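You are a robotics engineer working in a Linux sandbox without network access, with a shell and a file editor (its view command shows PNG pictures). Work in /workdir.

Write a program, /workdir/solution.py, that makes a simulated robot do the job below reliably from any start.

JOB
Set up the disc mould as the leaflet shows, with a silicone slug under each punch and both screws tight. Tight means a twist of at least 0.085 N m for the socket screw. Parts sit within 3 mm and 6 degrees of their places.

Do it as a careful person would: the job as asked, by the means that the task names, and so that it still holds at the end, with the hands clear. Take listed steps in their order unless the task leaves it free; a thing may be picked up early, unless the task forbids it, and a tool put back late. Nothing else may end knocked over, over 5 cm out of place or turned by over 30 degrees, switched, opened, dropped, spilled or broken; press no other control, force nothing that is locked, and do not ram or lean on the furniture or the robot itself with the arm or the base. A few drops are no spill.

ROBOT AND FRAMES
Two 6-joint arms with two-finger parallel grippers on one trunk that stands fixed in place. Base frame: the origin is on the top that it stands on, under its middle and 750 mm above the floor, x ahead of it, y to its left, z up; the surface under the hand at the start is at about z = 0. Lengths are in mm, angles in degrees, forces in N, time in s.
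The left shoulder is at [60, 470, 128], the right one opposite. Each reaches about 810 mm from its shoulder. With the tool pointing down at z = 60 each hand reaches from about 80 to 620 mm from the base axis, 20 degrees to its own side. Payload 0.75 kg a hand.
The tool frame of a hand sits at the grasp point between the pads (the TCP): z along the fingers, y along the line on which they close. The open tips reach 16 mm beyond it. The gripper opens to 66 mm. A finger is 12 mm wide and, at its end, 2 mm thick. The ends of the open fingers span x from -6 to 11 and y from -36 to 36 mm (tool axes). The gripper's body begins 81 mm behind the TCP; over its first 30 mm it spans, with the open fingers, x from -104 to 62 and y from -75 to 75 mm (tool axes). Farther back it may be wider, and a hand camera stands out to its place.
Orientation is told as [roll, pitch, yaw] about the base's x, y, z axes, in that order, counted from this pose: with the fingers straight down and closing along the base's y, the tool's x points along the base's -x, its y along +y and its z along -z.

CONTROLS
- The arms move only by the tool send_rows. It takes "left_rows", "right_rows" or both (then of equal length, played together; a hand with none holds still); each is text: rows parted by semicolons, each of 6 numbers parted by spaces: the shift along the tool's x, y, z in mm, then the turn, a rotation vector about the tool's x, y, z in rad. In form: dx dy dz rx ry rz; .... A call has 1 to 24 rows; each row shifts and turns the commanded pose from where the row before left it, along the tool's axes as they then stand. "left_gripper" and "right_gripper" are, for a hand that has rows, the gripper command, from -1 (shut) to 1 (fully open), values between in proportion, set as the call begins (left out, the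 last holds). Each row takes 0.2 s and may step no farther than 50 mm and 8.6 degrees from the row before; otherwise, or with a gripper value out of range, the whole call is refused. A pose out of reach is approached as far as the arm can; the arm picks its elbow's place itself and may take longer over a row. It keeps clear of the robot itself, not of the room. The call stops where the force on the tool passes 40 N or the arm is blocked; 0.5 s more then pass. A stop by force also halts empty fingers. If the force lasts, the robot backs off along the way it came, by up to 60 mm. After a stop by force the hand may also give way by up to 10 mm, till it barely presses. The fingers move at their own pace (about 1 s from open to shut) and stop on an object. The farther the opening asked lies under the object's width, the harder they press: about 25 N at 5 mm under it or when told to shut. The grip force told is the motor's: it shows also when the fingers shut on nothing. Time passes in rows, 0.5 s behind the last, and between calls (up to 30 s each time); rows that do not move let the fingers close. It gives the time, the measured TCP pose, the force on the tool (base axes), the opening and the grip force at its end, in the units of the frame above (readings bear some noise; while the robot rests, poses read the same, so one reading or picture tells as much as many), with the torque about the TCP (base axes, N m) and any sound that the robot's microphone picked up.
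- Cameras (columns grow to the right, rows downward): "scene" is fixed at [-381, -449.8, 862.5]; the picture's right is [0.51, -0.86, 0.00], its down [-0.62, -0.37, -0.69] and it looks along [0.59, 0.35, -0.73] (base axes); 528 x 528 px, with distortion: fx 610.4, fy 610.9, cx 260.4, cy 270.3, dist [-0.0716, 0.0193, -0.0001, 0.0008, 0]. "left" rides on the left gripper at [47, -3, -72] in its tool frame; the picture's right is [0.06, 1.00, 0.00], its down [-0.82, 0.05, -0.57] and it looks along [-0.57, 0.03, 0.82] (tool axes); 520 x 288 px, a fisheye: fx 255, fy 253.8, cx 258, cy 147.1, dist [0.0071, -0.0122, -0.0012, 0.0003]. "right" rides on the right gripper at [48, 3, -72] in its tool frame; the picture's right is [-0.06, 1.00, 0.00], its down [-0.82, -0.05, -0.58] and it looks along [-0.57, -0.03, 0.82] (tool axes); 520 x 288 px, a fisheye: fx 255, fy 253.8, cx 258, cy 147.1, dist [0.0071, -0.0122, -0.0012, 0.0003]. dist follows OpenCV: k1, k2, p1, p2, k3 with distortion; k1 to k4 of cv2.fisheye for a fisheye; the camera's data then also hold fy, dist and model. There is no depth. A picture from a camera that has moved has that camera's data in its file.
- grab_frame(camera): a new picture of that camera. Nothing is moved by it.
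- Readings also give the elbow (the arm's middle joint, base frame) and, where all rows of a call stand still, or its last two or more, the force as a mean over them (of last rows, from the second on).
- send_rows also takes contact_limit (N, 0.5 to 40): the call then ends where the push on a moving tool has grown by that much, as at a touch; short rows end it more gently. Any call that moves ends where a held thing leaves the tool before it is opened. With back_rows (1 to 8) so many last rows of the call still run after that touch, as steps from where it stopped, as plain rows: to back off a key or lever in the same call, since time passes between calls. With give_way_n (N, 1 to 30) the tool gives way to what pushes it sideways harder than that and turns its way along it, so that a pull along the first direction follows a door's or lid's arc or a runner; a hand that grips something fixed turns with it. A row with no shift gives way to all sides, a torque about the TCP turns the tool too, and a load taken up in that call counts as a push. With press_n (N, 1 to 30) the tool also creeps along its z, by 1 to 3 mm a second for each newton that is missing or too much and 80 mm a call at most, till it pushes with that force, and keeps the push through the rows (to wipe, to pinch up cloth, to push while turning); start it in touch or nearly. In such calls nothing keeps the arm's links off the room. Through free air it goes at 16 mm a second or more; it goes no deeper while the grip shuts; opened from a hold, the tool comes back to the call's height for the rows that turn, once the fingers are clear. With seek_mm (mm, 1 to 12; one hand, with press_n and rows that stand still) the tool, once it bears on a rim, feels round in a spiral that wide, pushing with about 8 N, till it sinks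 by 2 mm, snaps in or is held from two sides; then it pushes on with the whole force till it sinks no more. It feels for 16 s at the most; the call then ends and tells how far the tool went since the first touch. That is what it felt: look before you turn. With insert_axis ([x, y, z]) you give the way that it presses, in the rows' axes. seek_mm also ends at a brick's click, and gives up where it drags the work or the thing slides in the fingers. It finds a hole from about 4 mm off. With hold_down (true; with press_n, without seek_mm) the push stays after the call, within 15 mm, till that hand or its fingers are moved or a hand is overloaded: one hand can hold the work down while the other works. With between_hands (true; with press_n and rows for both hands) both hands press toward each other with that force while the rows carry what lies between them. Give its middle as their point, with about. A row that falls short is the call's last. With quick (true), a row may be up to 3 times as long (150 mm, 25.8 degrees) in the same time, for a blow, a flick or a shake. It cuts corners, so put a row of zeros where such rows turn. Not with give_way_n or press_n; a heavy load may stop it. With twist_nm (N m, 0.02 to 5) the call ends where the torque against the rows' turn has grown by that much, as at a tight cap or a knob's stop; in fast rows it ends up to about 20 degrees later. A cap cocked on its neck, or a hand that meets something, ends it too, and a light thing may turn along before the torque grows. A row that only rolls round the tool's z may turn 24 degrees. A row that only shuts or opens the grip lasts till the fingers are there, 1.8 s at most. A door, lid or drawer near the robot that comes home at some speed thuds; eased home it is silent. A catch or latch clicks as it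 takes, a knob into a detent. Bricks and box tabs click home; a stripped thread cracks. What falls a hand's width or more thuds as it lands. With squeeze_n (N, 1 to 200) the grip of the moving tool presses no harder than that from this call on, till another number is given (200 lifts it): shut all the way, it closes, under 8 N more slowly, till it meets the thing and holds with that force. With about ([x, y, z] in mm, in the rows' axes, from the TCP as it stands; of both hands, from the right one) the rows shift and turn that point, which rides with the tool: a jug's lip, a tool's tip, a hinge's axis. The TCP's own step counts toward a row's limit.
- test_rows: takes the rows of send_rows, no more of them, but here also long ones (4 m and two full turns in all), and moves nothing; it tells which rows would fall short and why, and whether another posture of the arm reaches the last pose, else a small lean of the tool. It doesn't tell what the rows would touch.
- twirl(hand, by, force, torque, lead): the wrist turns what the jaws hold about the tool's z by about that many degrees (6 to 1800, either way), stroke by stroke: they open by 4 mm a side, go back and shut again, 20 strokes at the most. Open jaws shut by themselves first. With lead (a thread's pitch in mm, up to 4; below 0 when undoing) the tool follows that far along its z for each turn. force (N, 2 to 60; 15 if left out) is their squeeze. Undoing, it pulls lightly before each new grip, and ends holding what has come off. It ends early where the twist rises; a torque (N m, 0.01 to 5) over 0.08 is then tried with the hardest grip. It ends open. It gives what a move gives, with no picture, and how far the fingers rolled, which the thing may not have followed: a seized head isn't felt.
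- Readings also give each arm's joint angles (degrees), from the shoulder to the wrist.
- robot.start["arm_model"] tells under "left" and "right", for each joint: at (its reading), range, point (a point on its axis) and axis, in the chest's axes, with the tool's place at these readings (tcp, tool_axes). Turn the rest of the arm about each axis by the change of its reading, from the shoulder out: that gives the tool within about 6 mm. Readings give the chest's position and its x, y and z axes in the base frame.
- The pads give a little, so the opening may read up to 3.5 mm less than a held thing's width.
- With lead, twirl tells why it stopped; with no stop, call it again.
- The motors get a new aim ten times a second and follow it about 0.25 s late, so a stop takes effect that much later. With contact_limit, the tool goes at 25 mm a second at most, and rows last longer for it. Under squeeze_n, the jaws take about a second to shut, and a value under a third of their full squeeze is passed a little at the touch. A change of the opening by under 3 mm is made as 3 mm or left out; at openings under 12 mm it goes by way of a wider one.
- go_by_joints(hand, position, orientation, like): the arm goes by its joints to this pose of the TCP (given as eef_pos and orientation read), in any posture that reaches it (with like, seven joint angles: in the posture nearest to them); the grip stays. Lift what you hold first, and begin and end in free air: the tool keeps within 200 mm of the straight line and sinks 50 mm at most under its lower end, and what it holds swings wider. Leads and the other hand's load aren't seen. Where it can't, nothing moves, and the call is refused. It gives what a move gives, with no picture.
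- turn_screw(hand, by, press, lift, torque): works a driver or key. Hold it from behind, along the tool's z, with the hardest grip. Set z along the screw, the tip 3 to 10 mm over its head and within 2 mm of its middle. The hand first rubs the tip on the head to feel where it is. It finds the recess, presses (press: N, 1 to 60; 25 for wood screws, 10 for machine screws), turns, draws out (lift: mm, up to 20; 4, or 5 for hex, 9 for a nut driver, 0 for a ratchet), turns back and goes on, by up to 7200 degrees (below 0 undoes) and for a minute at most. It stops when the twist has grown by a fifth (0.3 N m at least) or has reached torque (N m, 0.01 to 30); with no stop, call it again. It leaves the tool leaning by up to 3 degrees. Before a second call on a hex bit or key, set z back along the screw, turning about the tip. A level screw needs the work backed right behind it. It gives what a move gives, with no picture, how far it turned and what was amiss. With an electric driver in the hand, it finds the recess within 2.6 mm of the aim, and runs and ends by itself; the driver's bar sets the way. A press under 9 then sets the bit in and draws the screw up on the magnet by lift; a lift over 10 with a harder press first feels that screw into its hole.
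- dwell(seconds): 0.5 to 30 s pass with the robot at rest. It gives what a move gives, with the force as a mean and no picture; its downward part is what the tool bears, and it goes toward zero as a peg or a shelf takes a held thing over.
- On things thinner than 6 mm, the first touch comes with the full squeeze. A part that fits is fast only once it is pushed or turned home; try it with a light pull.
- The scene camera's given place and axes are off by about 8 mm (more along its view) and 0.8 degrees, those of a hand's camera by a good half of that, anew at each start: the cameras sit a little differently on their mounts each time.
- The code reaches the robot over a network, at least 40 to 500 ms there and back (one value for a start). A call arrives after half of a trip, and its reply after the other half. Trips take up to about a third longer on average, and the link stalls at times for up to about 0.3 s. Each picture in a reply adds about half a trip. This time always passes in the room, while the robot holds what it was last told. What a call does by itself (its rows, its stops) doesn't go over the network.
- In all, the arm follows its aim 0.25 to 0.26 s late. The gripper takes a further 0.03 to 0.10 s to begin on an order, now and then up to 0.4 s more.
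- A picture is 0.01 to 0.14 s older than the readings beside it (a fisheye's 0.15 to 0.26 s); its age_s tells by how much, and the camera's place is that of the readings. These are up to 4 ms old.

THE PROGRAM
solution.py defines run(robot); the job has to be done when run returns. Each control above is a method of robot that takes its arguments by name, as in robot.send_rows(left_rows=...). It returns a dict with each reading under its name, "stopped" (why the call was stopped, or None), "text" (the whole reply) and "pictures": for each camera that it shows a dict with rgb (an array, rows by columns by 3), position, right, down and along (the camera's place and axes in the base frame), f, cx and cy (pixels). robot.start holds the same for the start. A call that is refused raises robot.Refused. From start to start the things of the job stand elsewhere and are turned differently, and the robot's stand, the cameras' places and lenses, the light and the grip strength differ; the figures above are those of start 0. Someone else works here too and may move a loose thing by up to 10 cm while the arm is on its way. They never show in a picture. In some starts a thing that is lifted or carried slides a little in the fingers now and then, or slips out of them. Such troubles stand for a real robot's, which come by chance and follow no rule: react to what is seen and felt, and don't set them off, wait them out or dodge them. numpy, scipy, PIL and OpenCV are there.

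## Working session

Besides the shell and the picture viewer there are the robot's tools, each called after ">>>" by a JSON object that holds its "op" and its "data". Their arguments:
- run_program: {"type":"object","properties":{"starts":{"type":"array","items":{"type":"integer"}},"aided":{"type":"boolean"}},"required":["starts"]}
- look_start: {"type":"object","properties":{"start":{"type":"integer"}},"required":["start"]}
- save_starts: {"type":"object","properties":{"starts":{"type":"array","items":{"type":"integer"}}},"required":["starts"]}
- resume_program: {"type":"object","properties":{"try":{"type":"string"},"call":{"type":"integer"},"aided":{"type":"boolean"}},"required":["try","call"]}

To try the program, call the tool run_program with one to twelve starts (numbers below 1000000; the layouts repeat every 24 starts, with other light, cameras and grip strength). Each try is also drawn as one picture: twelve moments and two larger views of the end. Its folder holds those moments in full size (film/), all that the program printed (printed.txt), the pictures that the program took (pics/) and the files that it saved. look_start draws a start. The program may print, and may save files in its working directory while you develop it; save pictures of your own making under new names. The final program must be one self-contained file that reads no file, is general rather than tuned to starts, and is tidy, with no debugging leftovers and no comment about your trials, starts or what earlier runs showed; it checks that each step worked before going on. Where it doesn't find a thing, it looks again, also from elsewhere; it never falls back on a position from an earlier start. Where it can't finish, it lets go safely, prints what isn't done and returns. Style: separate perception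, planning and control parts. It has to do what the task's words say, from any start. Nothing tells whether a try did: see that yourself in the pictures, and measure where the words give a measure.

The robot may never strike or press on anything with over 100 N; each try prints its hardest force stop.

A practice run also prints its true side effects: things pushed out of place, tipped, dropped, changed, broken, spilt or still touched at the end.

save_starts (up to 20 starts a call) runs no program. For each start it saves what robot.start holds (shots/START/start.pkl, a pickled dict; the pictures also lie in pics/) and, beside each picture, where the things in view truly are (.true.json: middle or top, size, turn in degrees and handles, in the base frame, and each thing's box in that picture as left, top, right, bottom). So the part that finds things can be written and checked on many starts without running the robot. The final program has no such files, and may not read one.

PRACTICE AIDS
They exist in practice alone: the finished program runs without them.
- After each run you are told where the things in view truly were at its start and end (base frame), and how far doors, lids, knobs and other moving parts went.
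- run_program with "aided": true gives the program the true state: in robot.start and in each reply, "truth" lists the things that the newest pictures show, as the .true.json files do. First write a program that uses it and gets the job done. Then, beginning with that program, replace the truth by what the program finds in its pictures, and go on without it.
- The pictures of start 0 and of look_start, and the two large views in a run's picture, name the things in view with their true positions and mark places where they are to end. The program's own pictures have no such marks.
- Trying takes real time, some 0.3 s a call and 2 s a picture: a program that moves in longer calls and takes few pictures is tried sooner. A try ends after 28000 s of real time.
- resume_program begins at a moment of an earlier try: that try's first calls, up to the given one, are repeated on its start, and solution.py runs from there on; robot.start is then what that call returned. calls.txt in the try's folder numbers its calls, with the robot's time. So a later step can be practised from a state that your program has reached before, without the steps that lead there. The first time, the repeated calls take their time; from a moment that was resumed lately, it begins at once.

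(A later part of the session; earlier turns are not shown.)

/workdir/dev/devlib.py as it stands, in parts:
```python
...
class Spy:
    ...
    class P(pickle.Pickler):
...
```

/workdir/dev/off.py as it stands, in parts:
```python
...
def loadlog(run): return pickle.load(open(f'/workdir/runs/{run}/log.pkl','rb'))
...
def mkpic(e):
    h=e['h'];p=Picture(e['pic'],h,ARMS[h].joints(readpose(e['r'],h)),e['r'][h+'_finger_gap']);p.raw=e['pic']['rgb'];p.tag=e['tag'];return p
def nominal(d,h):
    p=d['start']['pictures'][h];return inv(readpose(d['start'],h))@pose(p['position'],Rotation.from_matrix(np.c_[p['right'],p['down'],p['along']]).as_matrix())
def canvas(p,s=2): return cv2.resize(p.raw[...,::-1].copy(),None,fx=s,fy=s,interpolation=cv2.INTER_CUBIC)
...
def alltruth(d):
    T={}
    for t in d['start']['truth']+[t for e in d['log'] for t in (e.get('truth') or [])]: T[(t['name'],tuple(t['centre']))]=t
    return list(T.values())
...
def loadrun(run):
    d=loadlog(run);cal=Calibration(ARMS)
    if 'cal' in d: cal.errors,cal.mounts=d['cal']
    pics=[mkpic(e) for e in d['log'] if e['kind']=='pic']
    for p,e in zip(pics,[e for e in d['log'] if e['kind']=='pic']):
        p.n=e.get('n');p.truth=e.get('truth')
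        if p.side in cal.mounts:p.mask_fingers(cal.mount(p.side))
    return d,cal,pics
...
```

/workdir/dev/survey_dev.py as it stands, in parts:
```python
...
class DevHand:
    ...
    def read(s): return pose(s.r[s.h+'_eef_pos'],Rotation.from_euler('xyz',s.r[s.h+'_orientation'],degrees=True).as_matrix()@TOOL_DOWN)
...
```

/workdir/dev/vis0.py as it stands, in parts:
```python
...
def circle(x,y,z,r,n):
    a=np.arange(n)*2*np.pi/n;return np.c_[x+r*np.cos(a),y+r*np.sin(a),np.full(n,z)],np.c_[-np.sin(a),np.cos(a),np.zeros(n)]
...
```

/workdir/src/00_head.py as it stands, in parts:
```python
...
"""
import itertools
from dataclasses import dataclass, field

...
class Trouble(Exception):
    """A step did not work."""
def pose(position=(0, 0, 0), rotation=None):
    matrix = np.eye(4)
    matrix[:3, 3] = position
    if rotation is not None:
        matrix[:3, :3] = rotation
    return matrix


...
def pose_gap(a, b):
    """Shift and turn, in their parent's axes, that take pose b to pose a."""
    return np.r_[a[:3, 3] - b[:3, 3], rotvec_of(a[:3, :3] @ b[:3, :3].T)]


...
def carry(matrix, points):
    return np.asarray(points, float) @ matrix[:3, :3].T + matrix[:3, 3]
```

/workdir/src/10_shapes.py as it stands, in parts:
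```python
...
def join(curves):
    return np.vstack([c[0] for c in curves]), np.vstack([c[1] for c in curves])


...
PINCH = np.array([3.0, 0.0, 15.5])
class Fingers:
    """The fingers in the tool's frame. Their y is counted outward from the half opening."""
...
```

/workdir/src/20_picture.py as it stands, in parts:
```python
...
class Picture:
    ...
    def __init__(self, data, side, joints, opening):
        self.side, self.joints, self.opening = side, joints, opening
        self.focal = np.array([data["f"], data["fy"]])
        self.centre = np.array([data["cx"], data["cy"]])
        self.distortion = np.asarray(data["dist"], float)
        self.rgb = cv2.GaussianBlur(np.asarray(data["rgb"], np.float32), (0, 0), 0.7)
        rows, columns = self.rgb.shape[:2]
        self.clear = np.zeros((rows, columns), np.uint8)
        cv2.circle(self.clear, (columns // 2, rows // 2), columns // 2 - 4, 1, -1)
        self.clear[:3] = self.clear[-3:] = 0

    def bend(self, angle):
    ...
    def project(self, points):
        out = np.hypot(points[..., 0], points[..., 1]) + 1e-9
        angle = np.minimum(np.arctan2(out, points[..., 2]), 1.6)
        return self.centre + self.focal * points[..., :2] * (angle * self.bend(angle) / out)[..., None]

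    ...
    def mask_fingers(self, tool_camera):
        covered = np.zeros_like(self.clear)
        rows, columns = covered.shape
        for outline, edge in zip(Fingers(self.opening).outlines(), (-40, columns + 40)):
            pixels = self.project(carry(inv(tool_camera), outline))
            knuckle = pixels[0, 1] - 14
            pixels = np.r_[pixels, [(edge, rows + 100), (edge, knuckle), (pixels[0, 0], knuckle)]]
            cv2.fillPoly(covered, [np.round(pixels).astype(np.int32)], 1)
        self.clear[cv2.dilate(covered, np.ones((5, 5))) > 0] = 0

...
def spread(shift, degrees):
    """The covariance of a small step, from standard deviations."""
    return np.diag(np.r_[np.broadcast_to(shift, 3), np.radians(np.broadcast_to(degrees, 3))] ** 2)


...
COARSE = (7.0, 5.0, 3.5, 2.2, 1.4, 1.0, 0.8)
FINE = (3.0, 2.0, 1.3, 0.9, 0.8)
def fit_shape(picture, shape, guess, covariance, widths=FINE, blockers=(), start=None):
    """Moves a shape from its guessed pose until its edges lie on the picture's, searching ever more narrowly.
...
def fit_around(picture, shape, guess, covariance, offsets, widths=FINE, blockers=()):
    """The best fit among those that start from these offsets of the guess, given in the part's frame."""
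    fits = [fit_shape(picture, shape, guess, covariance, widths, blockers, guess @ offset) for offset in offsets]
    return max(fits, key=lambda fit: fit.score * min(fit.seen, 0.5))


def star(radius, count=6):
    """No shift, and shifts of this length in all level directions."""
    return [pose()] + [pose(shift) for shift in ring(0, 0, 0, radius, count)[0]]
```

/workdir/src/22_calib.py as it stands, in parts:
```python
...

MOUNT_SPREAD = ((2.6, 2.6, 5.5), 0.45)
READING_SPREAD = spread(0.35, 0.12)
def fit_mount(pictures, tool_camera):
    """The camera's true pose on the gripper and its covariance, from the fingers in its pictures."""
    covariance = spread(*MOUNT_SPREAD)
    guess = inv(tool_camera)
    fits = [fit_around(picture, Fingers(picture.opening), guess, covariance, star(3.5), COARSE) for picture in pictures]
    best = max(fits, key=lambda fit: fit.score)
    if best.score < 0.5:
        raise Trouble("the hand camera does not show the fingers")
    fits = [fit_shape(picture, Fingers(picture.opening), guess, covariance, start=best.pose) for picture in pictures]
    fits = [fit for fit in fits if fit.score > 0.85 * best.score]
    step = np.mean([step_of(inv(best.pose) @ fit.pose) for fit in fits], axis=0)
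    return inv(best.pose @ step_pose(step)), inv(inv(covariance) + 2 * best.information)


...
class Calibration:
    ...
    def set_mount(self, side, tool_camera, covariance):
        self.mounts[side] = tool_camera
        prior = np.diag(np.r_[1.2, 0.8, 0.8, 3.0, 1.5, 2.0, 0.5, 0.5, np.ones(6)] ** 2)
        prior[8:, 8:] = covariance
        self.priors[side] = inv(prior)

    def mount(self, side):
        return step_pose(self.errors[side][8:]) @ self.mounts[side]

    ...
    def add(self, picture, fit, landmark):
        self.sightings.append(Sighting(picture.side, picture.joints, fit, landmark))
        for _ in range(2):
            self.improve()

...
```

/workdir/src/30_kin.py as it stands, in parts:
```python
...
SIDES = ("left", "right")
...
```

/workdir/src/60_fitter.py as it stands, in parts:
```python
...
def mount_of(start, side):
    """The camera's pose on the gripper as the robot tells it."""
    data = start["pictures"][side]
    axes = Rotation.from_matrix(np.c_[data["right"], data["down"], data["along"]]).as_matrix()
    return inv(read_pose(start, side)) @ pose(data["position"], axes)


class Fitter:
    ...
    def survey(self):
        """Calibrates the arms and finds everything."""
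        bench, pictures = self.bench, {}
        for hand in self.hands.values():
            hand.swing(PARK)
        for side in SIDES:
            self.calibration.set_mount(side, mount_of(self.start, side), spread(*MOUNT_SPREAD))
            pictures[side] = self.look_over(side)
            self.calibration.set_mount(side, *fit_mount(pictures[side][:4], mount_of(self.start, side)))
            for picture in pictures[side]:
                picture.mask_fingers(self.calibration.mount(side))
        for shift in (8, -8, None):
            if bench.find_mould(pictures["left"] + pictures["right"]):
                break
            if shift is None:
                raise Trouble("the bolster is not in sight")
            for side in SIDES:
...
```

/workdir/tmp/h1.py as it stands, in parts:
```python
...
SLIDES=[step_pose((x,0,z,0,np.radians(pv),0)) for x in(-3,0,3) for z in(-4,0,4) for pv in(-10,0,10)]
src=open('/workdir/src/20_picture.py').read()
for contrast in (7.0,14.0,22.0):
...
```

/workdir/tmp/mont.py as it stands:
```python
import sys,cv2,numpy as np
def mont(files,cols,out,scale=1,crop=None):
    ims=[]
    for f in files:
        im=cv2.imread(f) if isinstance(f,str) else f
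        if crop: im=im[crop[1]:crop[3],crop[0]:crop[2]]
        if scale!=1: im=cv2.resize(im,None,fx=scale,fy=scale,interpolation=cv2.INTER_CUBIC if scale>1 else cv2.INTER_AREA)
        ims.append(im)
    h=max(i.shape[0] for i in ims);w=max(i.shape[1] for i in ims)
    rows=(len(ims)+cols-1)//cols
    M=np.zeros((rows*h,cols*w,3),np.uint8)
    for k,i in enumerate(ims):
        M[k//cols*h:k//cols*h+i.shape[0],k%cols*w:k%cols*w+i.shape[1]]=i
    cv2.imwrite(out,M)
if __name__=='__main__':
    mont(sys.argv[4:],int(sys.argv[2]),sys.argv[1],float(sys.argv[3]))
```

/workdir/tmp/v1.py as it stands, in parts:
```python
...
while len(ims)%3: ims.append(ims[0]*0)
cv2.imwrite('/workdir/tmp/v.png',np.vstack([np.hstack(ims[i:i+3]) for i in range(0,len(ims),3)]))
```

```bash
cd /workdir && python - <<'E'
import re
p='src/20_picture.py';s=open(p).read()
s=s.replace("""        self.clear = np.zeros((rows, columns), np.uint8)
        cv2.circle(self.clear, (columns // 2, rows // 2), columns // 2 - 4, 1, -1)
        self.clear[:3] = self.clear[-3:] = 0
""","""        self.lens = np.zeros((rows, columns), np.uint8)
        cv2.circle(self.lens, (columns // 2, rows // 2), columns // 2 - 4, 1, -1)
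        self.lens[:3] = self.lens[-3:] = 0
        self.clear = self.lens
""")
s=s.replace("covered = np.zeros_like(self.clear)","covered = np.zeros_like(self.lens)")
s=s.replace("self.clear[cv2.dilate(covered, np.ones((5, 5))) > 0] = 0","self.clear = self.lens * (cv2.dilate(covered, np.ones((5, 5))) == 0)")
open(p,'w').write(s)
p='src/60_fitter.py';s=open(p).read()
s=s.replace("            self.calibration.set_mount(side, mount_of(self.start, side), spread(*MOUNT_SPREAD))\n","")
open(p,'w').write(s)
E
cat > tmp/m1.py <<'E'
exec(open('/workdir/dev/off.py').read())
from multiprocessing import Pool
def job(run):
    d=loadlog(run);out=[]
    for h in SIDES:
        pics=[mkpic(e) for e in d['log'] if e['kind']=='pic' and e['h']==h][:4]
        nom=nominal(d,h);cov=spread(*MOUNT_SPREAD)
        sc=[fit_around(p,Fingers(p.opening),inv(nom),cov,star(3.5),COARSE).score for p in pics]
        try:
            m,c=fit_mount(pics,nom);out.append((h[0],np.round(sc,2),(pose_gap(m,nom)*[1,1,1,57,57,57]).round(1)))
        except Trouble as e: out.append((h[0],np.round(sc,2),'fail'))
    return run,out
with Pool(8) as P:
    for r,o in P.map(job,['023_start%d'%k for k in range(1,13)]): print(r[4:],*[' '.join(map(str,x)) for x in o],sep=' | ')
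E
nproc; python tmp/m1.py; grep -h "check" runs/023_start7/notes.txt | tail -5
```

```text
2
 799   check 0.99 1.00 [ 0.06 -0.02 -4.7   0.1   0.07  0.  ] [([41.0, 68.0], 0, -69.0)]
 845   check 0.83 0.60 [ 0.07  0.06 -0.36  0.13 -0.51 -0.  ] [([10.0, 90.0], 0, -54.0)]
 889   check 0.87 0.58 [-0.01  0.02 -2.42 -0.14 -0.59 -0.  ] [([10.0, 90.0], 0, -65.0)]
 925   check 0.88 0.56 [-0.04 -0.01  0.24  0.11  0.19  0.06] [([68.0, 80.0], 0, -120.0)]
 998   check 0.69 0.93 [-0.89 -0.2   0.3   0.15 -3.65  0.  ] [([9.0, 59.0], 4, -42.0)]multiprocessing.pool.RemoteTraceback: 
"""
Traceback (most recent call last):
  File "/workdir/tmp/m1.py", line 10, in job
    m,c=fit_mount(pics,nom);out.append((h[0],np.round(sc,2),(pose_gap(m,nom)*[1,1,1,57,57,57]).round(1)))
        ~~~~~~~~~^^^^^^^^^^
  File "/workdir/src/22_calib.py", line 16, in fit_mount
    best = max(fits, key=lambda fit: fit.score)
ValueError: max() iterable argument is empty
"""

The above exception was the direct cause of the following exception:

Traceback (most recent call last):
  File "/workdir/tmp/m1.py", line 14, in <module>
    for r,o in P.map(job,['023_start%d'%k for k in range(1,13)]): print(r[4:],*[' '.join(map(str,x)) for x in o],sep=' | ')
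               ~~~~~^^^^^^^^^^^^^^^^^^^^^^^^^^^^^^^^^^^^^^^^^^^^
ValueError: max() iterable argument is empty
```

```bash
cd /workdir && sed -i "s/^        nom=nominal(d,h);/        if not pics: continue\n        nom=nominal(d,h);/; s/Pool(8)/Pool(2)/" tmp/m1.py && python tmp/m1.py
```

```text
start1 | l [0.9  0.92 0.95 0.91] [-0.4  4.   5.1 -0.2  0.1 -0.3] | r [0.85 0.86 0.85 0.92] [-5.3 -2.1  9.   0.5 -0.3  0.3]
start2 | l [0.93 0.93 0.95 0.92] [-3.7  2.6 -1.6 -0.4  0.3  0.1] | r [0.88 0.84 0.85 0.94] [ 3.1  0.2 -7.5  0.1  0.1  0.1]
start3 | l [0.87 0.95 0.97 0.93] [ 2.6  1.2 -8.5 -0.  -0.3 -0.2] | r [0.92 0.89 0.69 0.92] [ 6.7 -6.  -0.6 -0.1 -0.3  0.1]
start4 | l [0.89 0.95 0.96 0.94] [-2.6  1.9 -1.3  0.2 -0.  -0.2] | r [0.61 0.61 0.69 0.68] [ 7.3  0.6 -1.2  0.3 -0.2 -1.4]
start5 | l [0.97 0.96 0.97 0.97] [-4.1 -0.6 -6.1  0.2  0.5 -0.2] | r [0.89 0.86 0.9  0.91] [ 1.4  3.2 -5.   0.3 -0.  -0.5]
start6 | l [0.93 0.94 0.95 0.93] [ 0.5 -0.1 -0.2  0.3  0.  -0.4]
start7 | l [0.95 0.93 0.95 0.94] [-4.4 -0.  -1.2  0.1  0.3 -0.7] | r [0.89 0.9  0.83 0.95] [ 1.8 -0.  -4.3  0.2 -0.1 -0.1]
start8 | l [0.93 0.9  0.95 0.9 ] [-1.2  3.4  4.3 -0.2  0.2 -0.4] | r [0.86 0.83 0.87 0.9 ] [-0.5  0.5  1.9  0.1  0.1  0.2]
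start9 | l [0.95 0.97 0.97 0.96] [-3.7 -1.9  0.2 -0.3  0.2 -0.1] | r [0.86 0.9  0.91 0.93] [ 3.4  1.9  1.2 -0.1 -0.1  0.1]
start10 | l [0.96 0.96 0.96 0.96] [-0.4 -0.4  0.4 -0.2 -0.1  0. ]
start11 | l [0.97 0.97 0.98 0.96] [ 0.2  3.9  0.6 -0.5  0.1  0.1] | r [0.85 0.87 0.91 0.92] [-0.3  3.3  0.  -0.2  0.1  0.4]
start12 | l [0.97 0.91 0.96 0.94] [ 5.6 -1.4 -1.4 -0.5 -0.2  0.3] | r [0.81 0.82 0.88 0.89] [ 3.2  1.8 -1.5  0.3 -0.  -0.2]
```

```bash
cd /workdir && python - <<'E'
p='src/22_calib.py';s=open(p).read()
old=s[s.index("    covariance = spread(*MOUNT_SPREAD)\n"):s.index("    fits = [fit for fit in fits if fit.score > 0.85")]
new='''    covariance, guess, fingers = spread(*MOUNT_SPREAD), inv(tool_camera), Fingers(pictures[0].opening)
    blend = copy.copy(pictures[0])
    blend.rgb = np.mean([picture.rgb for picture in pictures], axis=0)
    starts = [pose(shift) for shift in itertools.product((-8, -4, 0, 4, 8), (-6, -2, 2, 6), (-8, 0, 8))]
    best = fit_around(blend, fingers, guess, covariance, starts, COARSE)
    if best.score < 0.5:
        raise Trouble("the hand camera does not show the fingers")
    fits = [fit_shape(picture, fingers, guess, covariance, start=best.pose) for picture in pictures]
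    best = max(fits, key=lambda fit: fit.score)
'''
s=s.replace(old,new).replace("if fit.score > 0.85 * best.score]","if fit.score > 0.9 * best.score]")
open(p,'w').write(s)
p='src/00_head.py';s=open(p).read()
s=s.replace("import itertools\n","import copy\nimport itertools\n");open(p,'w').write(s)
p='src/60_fitter.py';s=open(p).read()
s=s.replace("fit_mount(pictures[side][:4], ","fit_mount(pictures[side], ");open(p,'w').write(s)
E
cat > tmp/m1.py <<'E'
exec(open('/workdir/dev/off.py').read())
from multiprocessing import Pool
def job(run):
    d=loadlog(run);out=[]
    for h in SIDES:
        pics=[mkpic(e) for e in d['log'] if e['kind']=='pic' and e['h']==h][:8]
        if not pics: continue
        nom=nominal(d,h);cov=spread(*MOUNT_SPREAD);t=time.time()
        m,c=fit_mount(pics,nom)
        sc=[fit_shape(p,Fingers(p.opening),inv(m),spread(.01,.01),FINE[-1:]).score for p in pics]
        out.append((h[0],'%.2f %.2f'%(min(sc),max(sc)),(pose_gap(m,nom)*[1,1,1,57,57,57]).round(1),'%.1fs'%(time.time()-t)))
    return run,out
with Pool(2) as P:
    for r,o in P.map(job,['023_start%d'%k for k in range(1,13)]): print(r[4:],*[' '.join(map(str,x)) for x in o],sep=' | ')
E
python tmp/m1.py
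```

```text
start1 | l 0.83 0.95 [-0.4  3.9  5.1 -0.2  0.1 -0.3] 0.8s | r 0.81 0.94 [-5.3 -2.1  9.   0.5 -0.3  0.3] 0.8s
start2 | l 0.89 0.95 [-3.7  2.6 -1.6 -0.4  0.3  0.1] 0.8s | r 0.84 0.94 [ 3.1  0.2 -7.5  0.1  0.1  0.1] 0.9s
start3 | l 0.87 0.97 [ 2.7  1.2 -8.5 -0.  -0.3 -0.2] 0.8s | r 0.82 0.94 [ 6.7 -5.9 -0.6 -0.  -0.3  0.1] 0.8s
start4 | l 0.89 0.96 [-2.6  1.9 -1.3  0.2 -0.  -0.2] 0.8s | r 0.79 0.94 [10.   5.1 -9.6  0.3 -0.   0.1] 0.8s
start5 | l 0.88 0.97 [-4.1 -0.6 -6.1  0.2  0.5 -0.3] 0.8s | r 0.86 0.92 [ 1.4  3.2 -5.   0.3 -0.  -0.5] 0.9s
start6 | l 0.89 0.94 [ 0.4 -0.2 -0.3  0.3  0.  -0.4] 0.8s
start7 | l 0.88 0.95 [-4.4 -0.  -1.2  0.1  0.3 -0.7] 0.8s | r 0.82 0.95 [ 1.8 -0.1 -4.3  0.2 -0.1 -0.1] 0.9s
start8 | l 0.86 0.95 [-1.2  3.4  4.3 -0.2  0.2 -0.4] 1.1s | r 0.83 0.89 [-0.5  0.5  1.9  0.2  0.1  0.3] 0.8s
start9 | l 0.93 0.97 [-3.7 -1.9  0.2 -0.3  0.2 -0.1] 0.9s | r 0.84 0.92 [ 3.4  2.   1.2 -0.1 -0.1  0.1] 0.8s
start10 | l 0.92 0.97 [-0.5 -0.5  0.4 -0.2 -0.   0. ] 0.8s
start11 | l 0.91 0.98 [ 0.2  3.9  0.6 -0.5  0.1  0.1] 0.8s | r 0.85 0.94 [-0.3  3.4  0.1 -0.2  0.1  0.5] 0.8s
start12 | l 0.91 0.97 [ 5.7 -1.4 -1.3 -0.5 -0.2  0.3] 0.9s | r 0.80 0.92 [ 3.2  1.9 -1.4  0.3 -0.1 -0.1] 0.9s
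```

```bash
cd /workdir && python - <<'E'
p='src/22_calib.py';s=open(p).read()
s=s.replace("MOUNT_SPREAD = ((2.6, 2.6, 5.5), 0.45)","MOUNT_SPREAD = ((4.0, 3.5, 5.5), 0.45)")
s=s.replace("itertools.product((-8, -4, 0, 4, 8), (-6, -2, 2, 6), (-8, 0, 8))","itertools.product(range(-12, 13, 4), range(-10, 11, 4), (-10, 0, 10))")
open(p,'w').write(s)
E
for s in 5 7; do grep -h "check\|==\|TROUBLE\|sunk to" runs/023_start$s/notes.txt | cut -c1-150; done
```

```text
  80 == 0 insert
 129   sunk to 8.4
 132   check 0.79 0.54 [ 0.16 -0.06 -1.19 -0.07  0.51 -0.  ] [([10.0, 50.0], 0, -32.0)]
 132 == 1 insert
 168   sunk to 9.3
 171   check 0.81 0.55 [-0.07 -0.03 -0.85 -0.39  0.35 -0.  ] [([10.0, 50.0], 0, -51.0)]
 171 == 2 insert
 202   sunk to 8.9
 205   check 0.79 0.55 [-0.08 -0.26 -1.25  0.21  0.21 -0.  ] [([10.0, 50.0], 0, -123.0)]
 205 == 3 retainer plate
 215 TROUBLE Bump the left arm was stopped: stopped in row 7 (left hand): the held thing left the tool; the commanded pose is now the measured one
 329   sunk to 28.7
 332   check 0.95 0.38 [ 0.38  0.18  0.24  0.19 -0.   -0.03] [([28.0, 40.0], 0, -90.0)]
 332 == 4 screw
 365   sunk to 25.7
 368   check 0.82 0.69 [ 0.   -0.   -0.23  0.05 -0.29 -0.  ] [([26.0, 52.0], 0, -76.0)]
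 368 == 5 screw
 398   sunk to 27.9
 401   check 0.85 0.69 [-0.19  0.02 -1.46  0.15 -0.2  -0.  ] []
 631 == 6 slug
 655   sunk to 46.1
 658   check 0.00 0.00 [-0.  0. -0. -0.  0.  0.] [([39.0, 63.0], 49, -55.0)]
 658 == 7 slug
 684   sunk to 45.9
 687   check 0.00 0.00 [ 0. -0.  0. -0.  0. -0.] [([41.0, 59.0], 26, -46.0)]
 687 == 8 slug
 709   sunk to 46.2
 712   check 0.65 0.62 [-0.04 -0.05 11.28 -0.   -0.03 -0.  ] [([30.0, 41.0], 0, -104.0)]
 712 == 9 punch
 757   sunk to 44.8
 760   check 0.34 0.95 [-0.33 -0.14  5.14  0.21 -0.48  0.  ] []
 760 == 10 punch
 789   sunk to 39.7
 792   check 0.87 1.00 [-0.13  0.08 -1.53 -0.1  -0.01  0.  ] [([41.0, 68.0], 0, -94.0)]
 792 == 11 punch
 820   sunk to 40.5
 823   check 0.82 1.00 [ 0.07 -0.17 -0.47 -0.1  -0.26  0.  ] [([41.0, 68.0], 0, -69.0)]
 823 == 12 pillar
 862   sunk to 6.4
 865   check 0.83 0.58 [-0.    0.11 -1.68 -0.17 -0.59 -0.  ] [([10.0, 90.0], 0, -59.0)]
 865 == 13 pillar
 905   sunk to 7.2
 908   check 0.85 0.60 [ 0.05  0.23 -0.83 -0.05 -0.87 -0.  ] [([10.0, 90.0], 0, -50.0)]
 908 == 14 press plate
 920 TROUBLE Bump the left arm was stopped: stopped in row 5 (left hand): the held thing left the tool; the commanded pose is now the measured one
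 978   sunk to 67.4
 981   check 0.91 0.57 [-0.06  0.05 -0.29  0.24 -0.5  -0.07] [([67.0, 80.0], 0, -91.0)]
 981 == 15 thermometer
1025   sunk to 8.6
1028   check 0.71 0.86 [-0.53  0.11  1.64 -0.42 -2.45  0.  ] [([10.0, 57.0], 0, -34.0)]
  77 == 0 insert
 110   sunk to 10.5
 113   check 0.81 0.54 [ 0.18 -0.15 -1.09 -0.42  0.34 -0.  ] [([10.0, 50.0], 0, -63.0)]
 113 == 1 insert
 145   sunk to 9.7
 148   check 0.76 0.55 [-0.2  -0.15 -0.9  -0.17  0.33 -0.  ] [([10.0, 50.0], 0, -104.0)]
 148 == 2 insert
 178   sunk to 10.1
 181   check 0.78 0.55 [-0.05  0.12 -1.37 -0.59  0.41  0.  ] [([10.0, 50.0], 0, -154.0)]
 181 == 3 retainer plate
 215   sunk to 28.6
 218   check 0.94 0.39 [ 0.29  0.38  0.36 -0.06  0.2  -0.03] [([28.0, 40.0], 0, -120.0)]
 218 == 4 screw
 224 TROUBLE Moved the screw is not where it was
 285   sunk to 27.5
 288   check 0.93 0.67 [ 0.01  0.05 -0.7  -0.15 -0.11  0.  ] [([26.0, 52.0], 0, -70.0)]
 288 == 5 screw
 316   sunk to 28.7
 319   check 0.35 0.70 [-0.01  0.14  0.85 -0.24  0.1  -0.  ] []
 532 == 6 slug
 592   sunk to 46.2
 595   check 0.71 0.62 [ 0.03  0.46 12.26 -0.53  0.17  0.  ] [([30.0, 41.0], 0, -50.0)]
 595 == 7 slug
 618   sunk to 46.9
 621   check 0.54 0.59 [-0.47  0.05 10.27 -0.04 -0.51 -0.  ] [([41.0, 59.0], 22, -115.0)]
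 621 == 8 slug
 648   sunk to 44.2
 651   check 0.72 0.67 [-0.15 -0.19 15.06  0.32 -0.24 -0.  ] [([30.0, 41.0], 0, -44.0)]
 651 == 9 punch
 736   sunk to 40.4
 739   check 0.85 0.94 [-0.26  0.05 -2.8  -0.66 -2.13  0.  ] [([41.0, 68.0], 0, -43.0)]
 739 == 10 punch
 766   sunk to 40.4
 769   check 0.83 1.00 [-0.11 -0.21 -2.27  0.24 -0.56 -0.  ] [([41.0, 68.0], 0, -121.0)]
 769 == 11 punch
 796   sunk to 40.0
 799   check 0.99 1.00 [ 0.06 -0.02 -4.7   0.1   0.07  0.  ] [([41.0, 68.0], 0, -69.0)]
 799 == 12 pillar
 842   sunk to 9.0
 845   check 0.83 0.60 [ 0.07  0.06 -0.36  0.13 -0.51 -0.  ] [([10.0, 90.0], 0, -54.0)]
 845 == 13 pillar
 886   sunk to 9.2
 889   check 0.87 0.58 [-0.01  0.02 -2.42 -0.14 -0.59 -0.  ] [([10.0, 90.0], 0, -65.0)]
 889 == 14 press plate
 922   sunk to 74.9
 925   check 0.88 0.56 [-0.04 -0.01  0.24  0.11  0.19  0.06] [([68.0, 80.0], 0, -120.0)]
 925 == 15 thermometer
 995   sunk to 7.9
 998   check 0.69 0.93 [-0.89 -0.2   0.3   0.15 -3.65  0.  ] [([9.0, 59.0], 4, -42.0)]
```

```bash
cd /workdir && cat > tmp/v2.py <<'E'
# usage: v2.py RUN n1,n2.. [draw]  : crops with true things overlaid (mould fitted)
exec(open('/workdir/dev/off.py').read())
d,cal,pics=loadrun(sys.argv[1]);ns=list(map(int,sys.argv[2].split(',')))
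ims=[]
for p in pics:
    if p.n in ns:
        im=canvas(p,3)[20*3:230*3,150*3:370*3].copy();cv2.putText(im,str(p.n),(5,20),0,.7,(0,255,255),2);ims.append(im)
while len(ims)%3: ims.append(ims[0]*0)
cv2.imwrite('/workdir/tmp/v.png',np.vstack([np.hstack(ims[i:i+3]) for i in range(0,len(ims),3)]))
E
python tmp/v2.py 023_start7 595,621,651,799,889,998; sed -n '/== 7 slug/,/== 8 slug/p' runs/023_start7/notes.txt | cut -c1-200
```

```text
 595 == 7 slug
 595  take slug right 0 120.0 [ 250.32 -182.61    0.  ]
 599   spare slug 0.79 1.00 [-0.44 -2.57 -1.55]
 601   spare slug 0.77 1.00 [-0.03  1.1  -1.17]
 604   shut 15.4 6.6 [ 0.33  0.76 -0.86]
 606   held 0.79 0.57 [-0.66 -0.16 -0.15  0.03 -0.96 -0.01] slid 0.80 [-0.79 -0.18  0.02  0.16 -1.91 -0.04] 16.3
 609   held 0.77 0.53 [-0.6  -0.06 -0.16 -0.01 -0.73 -0.  ] slid 0.86 [  2.51   0.15  -5.38   0.97 -19.49   0.03] 15.4
 609   group bolster 0.73 0.43 [-0.93  0.64 -0.34 -0.28 -0.2  -0.4 ]
 609   target 0.72 0.33 [ 0.07 -0.14 -0.  ]
 611   held 0.90 0.53 [-0.63 -0.12 -0.25 -0.02 -0.95 -0.01] slid 0.92 [-0.59 -0.16 -0.49 -0.02 -1.89 -0.04] 15.4
 611   group bolster 0.76 0.43 [-1.18  1.56 -0.42 -0.25 -0.32 -0.34]
 611   target 0.86 0.27 [-0.    0.    0.01]
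 611   peck 0 [-0.15  1.24  8.87  0.32 -0.05 -0.41]
 612      gap 8.9 miss 0.5 down 3.0 lag -inf [0.44 0.73 5.25]
 613      gap 5.3 miss 0.3 down 3.0 lag 0.0 [ 0.45 -0.57  0.04]
 614      gap 0.0 miss 0.7 down 1.7 lag -2.2 [ 0.47 -0.23 -0.06]
 615      gap -0.1 miss 0.5 down 1.7 lag -0.6 [ 0.61  0.2  -0.87]
 616      gap -0.9 miss 0.7 down 1.7 lag 0.3 [ 0.24 -0.87 -2.62]
 618      sunk 0.4 lag 4.6
 618   sunk to 46.9
 621   group bolster 0.72 0.59 [-0.97  0.76  0.81 -0.35  0.01 -0.47]
 621   check 0.54 0.59 [-0.47  0.05 10.27 -0.04 -0.51 -0.  ] [([41.0, 59.0], 22, -115.0)]
 621 == 8 slug
```

View /workdir/tmp/v.png

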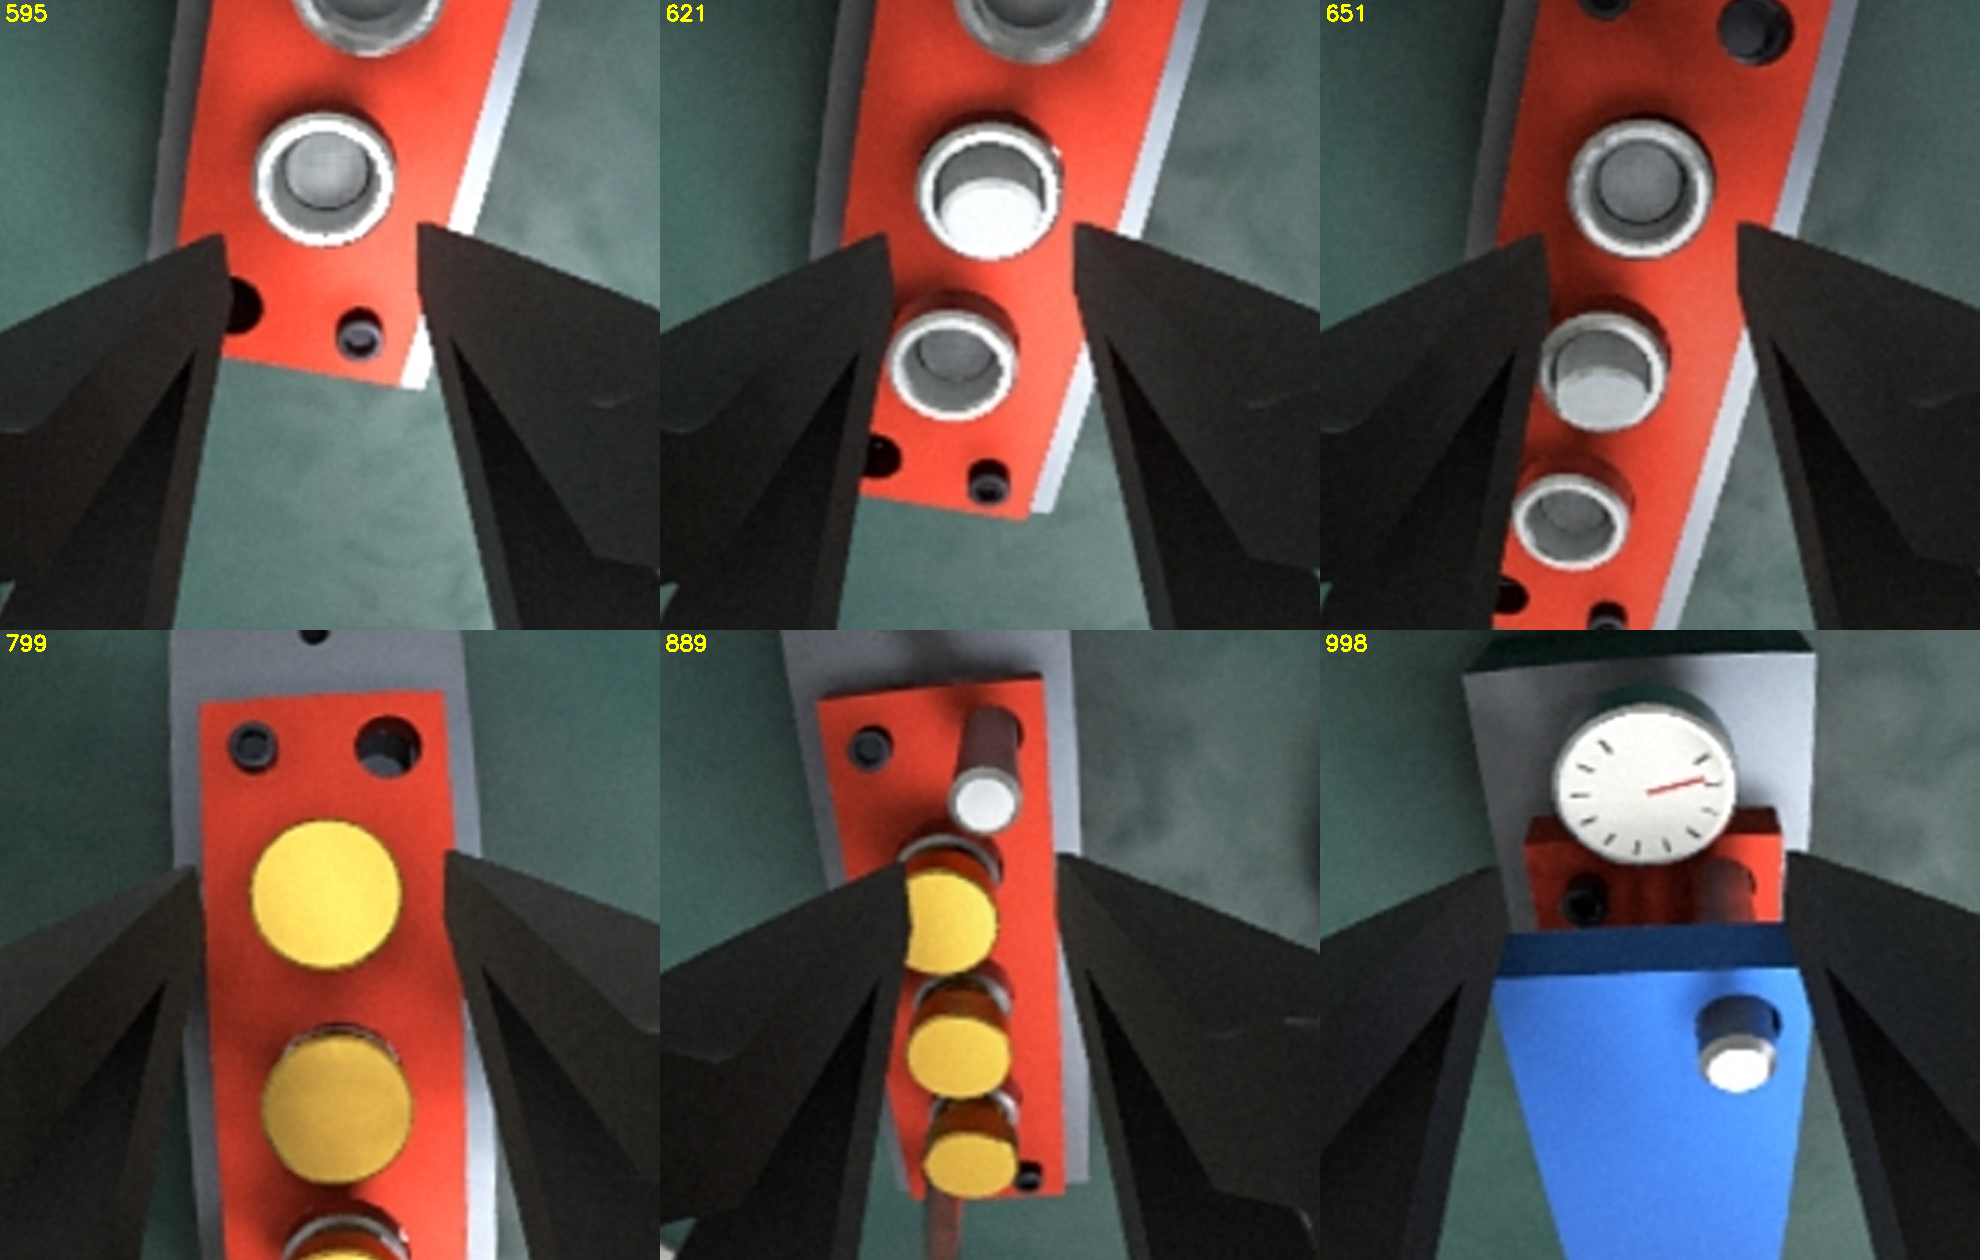

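```bash
cd /workdir && python - <<'E'
exec(open('/workdir/dev/off.py').read())
d=loadlog('023_start7');seen=set()
for t in alltruth(d):
    if t['name'] not in seen: seen.add(t['name']);print({k:v for k,v in t.items() if k not in('box','boxes')})
E
sed -n '/== 6 slug/,$p' runs/023_start11/notes.txt | cut -c1-180 | head -20;  sed -n '/== 6 slug/,$p' runs/023_start12/notes.txt | grep -v " gap " | cut -c1-180 | head -60
```

```text
{'name': 'mould bolster', 'centre': [140.0, -82.0, 14.0], 'size': [200.0, 66.0, 28.0], 'yaw': -120.0, 'tilt': 0, 'foot_top_z': [0.0, 28.0]}
{'name': 'cavity insert', 'centre': [14.0, 95.0, 20.0], 'size': [30.0, 30.0, 40.0], 'yaw': -124.0, 'tilt': 0, 'foot_top_z': [0.0, 40.0]}
{'name': 'silicone slug', 'centre': [254.0, -186.0, 6.0], 'size': [17.0, 17.0, 11.0], 'yaw': -66.0, 'tilt': 0, 'foot_top_z': [0.0, 11.0]}
{'name': 'brass punch', 'centre': [248.0, -231.0, 14.0], 'size': [25.0, 25.0, 27.0], 'yaw': -86.0, 'tilt': 0, 'foot_top_z': [0.0, 27.0]}
{'name': 'retainer plate', 'centre': [130.0, 151.0, 6.0], 'size': [160.0, 50.0, 12.0], 'yaw': -104.0, 'tilt': 0, 'foot_top_z': [0.0, 12.0]}
{'name': 'press plate', 'centre': [233.0, 231.0, 6.0], 'size': [160.0, 50.0, 12.0], 'yaw': -99.0, 'tilt': 0, 'foot_top_z': [0.0, 12.0]}
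{'name': 'guide pillar', 'centre': [312.0, -306.0, 44.0], 'size': [12.0, 12.0, 80.0], 'yaw': -88.0, 'tilt': 0, 'foot_top_z': [4.0, 84.0]}
{'name': 'stem thermometer', 'centre': [316.0, -414.0, 28.0], 'size': [30.0, 30.0, 47.0], 'yaw': -88.0, 'tilt': 0, 'foot_top_z': [4.0, 51.0]}
{'name': 'socket screw', 'centre': [308.0, -216.0, 26.0], 'size': [10.0, 10.0, 26.0], 'yaw': -88.0, 'tilt': 0, 'foot_top_z': [13.0, 39.0]}
 676 == 6 slug
 676  take slug right 0 75.0 [ 122.1  -200.18    0.  ]
 680   spare slug 0.90 1.00 [ 0.95 -2.82 -0.61]
 682   spare slug 0.87 1.00 [ 0.58 -0.31 -0.79]
 685   shut 15.6 6.0 [-1.01 -0.41  1.16]
 687   held 0.74 0.53 [-0.66 -0.42 -0.13  0.18 -0.41  0.05] slid 0.86 [-1.72 -0.65  0.88 -0.1   7.73  0.23] 15.6
 690   held 0.77 0.53 [-0.68 -0.41 -0.21  0.02 -0.45  0.05] slid 0.90 [  3.78  -0.23  -6.47   0.89 -20.38   0.08] 15.6
 690   group bolster 0.68 0.35 [ 0.47  1.56 -0.18 -0.31  0.01 -0.11]
 690   target 0.64 0.35 [-0.   -0.19 -0.04]
 692   held 0.79 0.52 [-0.55 -0.46 -0.38  0.12 -0.94  0.05] slid 0.90 [  4.09  -0.24  -7.05   0.7  -20.69   0.08] 15.6
 692   group bolster 0.70 0.33 [ 1.14  0.8  -0.4  -0.22  0.12 -0.29]
 692   target 0.80 0.27 [ 0.05 -0.05 -0.01]
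 692   peck 0 [ 2.19  1.05  9.11  0.45 -0.32  0.18]
 693      gap 9.1 miss 1.8 down 3.0 lag -inf [ 0.47 -0.35  5.16]
 694      gap 5.2 miss 1.1 down 3.0 lag 0.0 [-0.59  1.05  0.95]
 695      gap 1.0 miss 1.1 down 0.0 lag 0.0 [-0.11  0.61  0.84]
 696      gap 0.8 miss 0.5 down 1.7 lag -0.2 [-0.76 -1.2   0.01]
 697      gap 0.0 miss 1.4 down 1.7 lag 0.7 [-0.86 -1.74 -0.4 ]
 698      gap -0.4 miss 1.9 down 1.7 lag 2.0 [-0.72 -2.41 -1.68]
 699      gap -1.7 miss 2.2 down 1.7 lag 2.4 [-0.73 -2.49 -1.7 ]
 671 == 6 slug
 671  take slug right 0 45.0 [ 227.92 -306.33    0.  ]
 676   spare slug 0.81 1.00 [ 0.46  0.67 -1.83]
 678   spare slug 0.88 1.00 [ 0.46  0.05 -1.1 ]
 683   shut 15.6 6.8 [1.31 1.22 1.77]
 685   held 0.78 0.59 [-0.71 -0.12 -0.09 -0.06 -0.29 -0.05] slid 0.83 [  3.89   0.17  -6.69   0.72 -19.82   0.21] 15.6
 688   held 0.74 0.59 [-0.75 -0.19  0.15  0.13 -0.21 -0.08] slid 0.80 [-1.8  -0.18  1.46  0.38  8.2  -0.24] 15.6
 688   group bolster 0.69 0.33 [ 0.46  0.02  0.78  0.08  0.18 -0.07]
 688   target 0.60 0.35 [ 0.15 -0.16 -0.04]
 690   held 0.70 0.59 [-0.71 -0.06  0.13 -0.14 -0.16 -0.02] slid 0.79 [  3.95   0.21  -6.62   1.25 -20.72   0.27] 15.6
 690   group bolster 0.67 0.33 [ 0.39 -0.04  0.85 -0.06  0.23 -0.09]
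 690   target 0.70 0.29 [ 0.05 -0.13 -0.01]
 690   peck 0 [-0.23  0.78  8.97  0.17  0.25  0.11]
 697      sunk -0.1 lag 2.2
 697   sunk to 46.4
 700   group bolster 0.63 0.43 [ 0.35  0.05  0.5  -0.22  0.34  0.04]
 700   check 0.00 0.00 [ 0. -0.  0.  0. -0.  0.] [([40.0, 61.0], 30, -59.0)]
 700 == 7 slug
 700  take slug right 0 75.0 [ 117.82 -170.23    0.  ]
 704   spare slug 0.81 1.00 [-0.22  1.2  -0.97]
 706   spare slug 0.87 1.00 [ 0.32  0.08 -0.98]
 709   shut 15.6 6.9 [0.34 0.42 0.96]
 711   held 0.82 0.55 [-0.53 -0.14 -0.24  0.05 -0.69 -0.02] slid 0.86 [  4.12   0.18  -6.91   0.74 -20.93   0.06] 15.6
 714   held 0.64 0.55 [-0.56 -0.01  0.04  0.11 -0.41 -0.  ] slid 0.81 [  3.6   -0.02  -5.55   0.8  -21.34  -0.01] 15.6
 714   group bolster 0.69 0.47 [0.5  0.02 0.17 0.2  0.09 0.06]
 714   target 0.61 0.35 [ 0.17 -0.04 -0.04]
 716   held 0.77 0.55 [-0.49 -0.05  0.   -0.12 -0.43 -0.01] slid 0.81 [-1.34 -0.08  0.71 -0.41  8.07 -0.03] 15.6
 716   group bolster 0.70 0.47 [ 0.32  0.18  0.43  0.26  0.07 -0.2 ]
 716   target 0.74 0.30 [ 0.18 -0.08 -0.  ]
 716   peck 0 [-0.44  1.86  9.46  0.31  0.23  0.42]
 723      sunk -0.8 lag 2.5
 723   sunk to 45.7
 726   group bolster 0.67 0.63 [ 0.25 -0.09  0.37  0.16  0.23 -0.22]
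 726   check 0.36 0.62 [-0.29 -0.5  11.98  0.45 -0.42  0.  ] [([41.0, 59.0], 20, -73.0)]
 726 == 8 slug
 726  take slug right -16 120.0 [  62.83 -263.31    0.  ]
 730   spare slug 0.86 1.00 [-0.34  0.95 -0.99]
 732   spare slug 0.80 1.00 [ 0.06  0.04 -0.79]
 735   shut 15.6 6.7 [ 0.13 -0.22  1.45]
 737   held 0.73 0.64 [ 0.64  0.05 -0.2   0.13 -2.41  0.05] slid 0.88 [ 1.88  0.19 -2.43  0.43 -6.45  0.26] 15.6
 740   held 0.52 0.64 [ 0.23 -0.03  0.05 -0.06 -1.47 -0.03] slid 0.69 [ 1.5   0.08 -1.82  0.07 -6.35  0.04] 15.6
 740   group bolster 0.69 0.66 [ 0.16  0.45  0.02  0.03 -0.08 -0.11]
 740   target 0.90 0.22 [-0.37  0.37  0.  ]
 742   held 0.64 0.65 [ 0.62 -0.02 -0.2  -0.08 -2.25 -0.04] slid 0.86 [ 2.13  0.1  -2.82  0.38 -6.14  0.23] 15.6
 742   group bolster 0.70 0.65 [ 0.34  0.25 -0.11  0.22  0.19 -0.08]
 742   target 0.79 0.28 [ 0.07  0.02 -0.  ]
 742   peck 0 [ 0.69  1.21 12.88  4.49 -1.72 -0.2 ]
 750   held 0.64 0.64 [-0.86 -0.21  0.26  0.06 -0.81  0.01] slid 0.85 [ 1.29 -0.05 -5.37  0.74 -0.53  0.65] 15.6
 750   group bolster 0.68 0.57 [ 0.23  0.26 -0.08  0.14  0.17 -0.2 ]
 750   target 0.78 0.23 [ 0.14  0.07 -0.01]
 750   peck 1 [ 0.19  0.32  5.18  3.49 -2.61 -0.35]
 758   held 0.77 0.69 [ 0.19 -0.02 -0.32  0.1   0.43  0.07] slid 0.79 [ 0.53 -0.06 -0.93  0.44  0.55  0.42] 15.6
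 758   group bolster 0.68 0.55 [ 0.06  0.3   0.02  0.15  0.17 -0.22]
 758   target 0.80 0.24 [-0.04  0.08  0.  ]
 758   peck 2 [ 0.17  0.19  5.33  2.45 -2.48 -0.07]
 760 TROUBLE Bump the right arm was stopped: stopped in row 1 (right hand): the force on the tool passed its limit at 40 N (the readings are from after the stop); the commanded pos
 762 END the right arm was stopped: stopped in row 1 (right hand): the force on the tool passed its limit at 40 N (the readings are from after the stop); the commanded pose is now 
```

```bash
cd /workdir && cat > tmp/v3.py <<'E'
# usage: v3.py RUN:n,...  zoom on the held part
exec(open('/workdir/dev/off.py').read())
ims=[];cache={}
for a in sys.argv[1].split(','):
    r,n=a.split(':');r=r if '_' in r else '023_start'+r
    if r not in cache: cache[r]=loadrun(r)
    p=[p for p in cache[r][2] if p.n==int(n)][0];m=cache[r][1].mount(p.side)
    c=p.project(carry(inv(m),[PINCH]))[0];s=5
    im=cv2.getRectSubPix(canvas(p,s),(100*s,100*s),(float(c[0]*s),float((c[1]-12)*s)));cv2.putText(im,a,(5,20),0,.7,(0,255,255),2);ims.append(im)
while len(ims)%4: ims.append(ims[0]*0)
cv2.imwrite('/workdir/tmp/v.png',np.vstack([np.hstack(ims[i:i+4]) for i in range(0,len(ims),4)]))
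E
python tmp/v3.py 12:685,12:690,12:700,12:716,12:742,12:750,12:758,11:692; sed -n '/== 6 slug/,$p' runs/023_start11/notes.txt | cut -c1-180 | tail -n +21 | head -30
```

```text
 700   held 0.47 0.51 [-0.07 -0.11 -0.02 -0.15  2.15  0.01] slid 0.81 [ 3.11  0.06 -7.7  -0.28  3.15 -0.03] 15.6
 700   group bolster 0.70 0.29 [ 1.19  0.86  0.02 -0.16  0.1  -0.36]
 700   target 0.00 0.00 [ 0. -0. -0.]
 700   peck 1 [-2.49 -6.09  5.32 -4.82  1.86 -0.09]
 701      gap 5.3 miss 7.3 down 3.0 lag -inf [-0.97 -1.79  0.78]
 702      gap 0.8 miss 2.1 down 1.7 lag 0.0 [-1.08 -1.82 -0.12]
 703      gap -0.1 miss 2.1 down 1.7 lag 0.8 [-1.08 -1.82 -0.12]
 704      gap -0.1 miss 2.1 down 1.7 lag 2.5 [-0.97 -1.82 -0.12]
 705   held 0.69 0.53 [ 0.86  0.05  0.56  0.03 -0.61  0.02] slid 0.77 [-1.08 -0.37  5.4  -0.14 11.41 -0.68] 15.6
 705   group bolster 0.66 0.29 [ 1.31  0.91 -0.06 -0.01  0.11 -0.42]
 705   target 0.94 0.13 [ 0.35 -0.03 -0.02]
 705   peck 2 [-1.21 -2.18 -0.6  -3.67  1.51 -0.11]
 709      gap 8.3 miss 4.3 down 3.0 lag -inf [-1.06 -1.07  7.27]
 710      gap 7.3 miss 2.5 down 3.0 lag -inf [-0.89 -0.7   4.86]
 711      gap 4.9 miss 1.8 down 2.9 lag 0.0 [-0.79 -0.6   4.86]
 712      gap 4.9 miss 1.7 down 2.9 lag 2.9 [-0.59 -0.    3.86]
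 713      gap 3.9 miss 1.0 down 0.0 lag 0.0 [-0.5  -0.01  2.86]
 714      gap 2.9 miss 0.8 down 0.0 lag -1.0 [-0.4   0.52  2.15]
 715      gap 2.2 miss 0.5 down 1.7 lag -1.7 [-0.31  0.62  1.75]
 716      gap 1.8 miss 0.5 down 1.7 lag -0.4 [-0.67  0.48 -0.26]
 717      gap -0.3 miss 0.8 down 1.7 lag -0.7 [-0.67  0.61 -0.76]
 718      gap -0.8 miss 1.0 down 1.7 lag 0.5 [-0.58  0.51 -0.76]
 719      gap -0.8 miss 0.8 down 1.7 lag 2.2 [-0.39  0.66 -0.66]
 720   held 0.60 0.51 [-0.18 -0.33  1.15 -0.25 -0.15 -0.17] slid 0.91 [-1.45 -0.56  2.3  -0.28 -9.   -0.99] 15.6
 720   group bolster 0.69 0.30 [ 1.08  0.66  0.01 -0.43  0.02 -0.5 ]
 720   target 0.86 0.25 [-0.16  0.08  0.  ]
 720   peck 3 [ 1.41  2.68 -2.87  5.44 -0.79  1.03]
 726      gap 6.6 miss 6.5 down 3.0 lag -inf [2.3  3.89 6.49]
 727      gap 6.5 miss 3.6 down 3.0 lag -inf [0.94 0.76 5.96]
 728      gap 6.0 miss 0.7 down 3.0 lag 0.0 [0.43 0.06 3.06]
```

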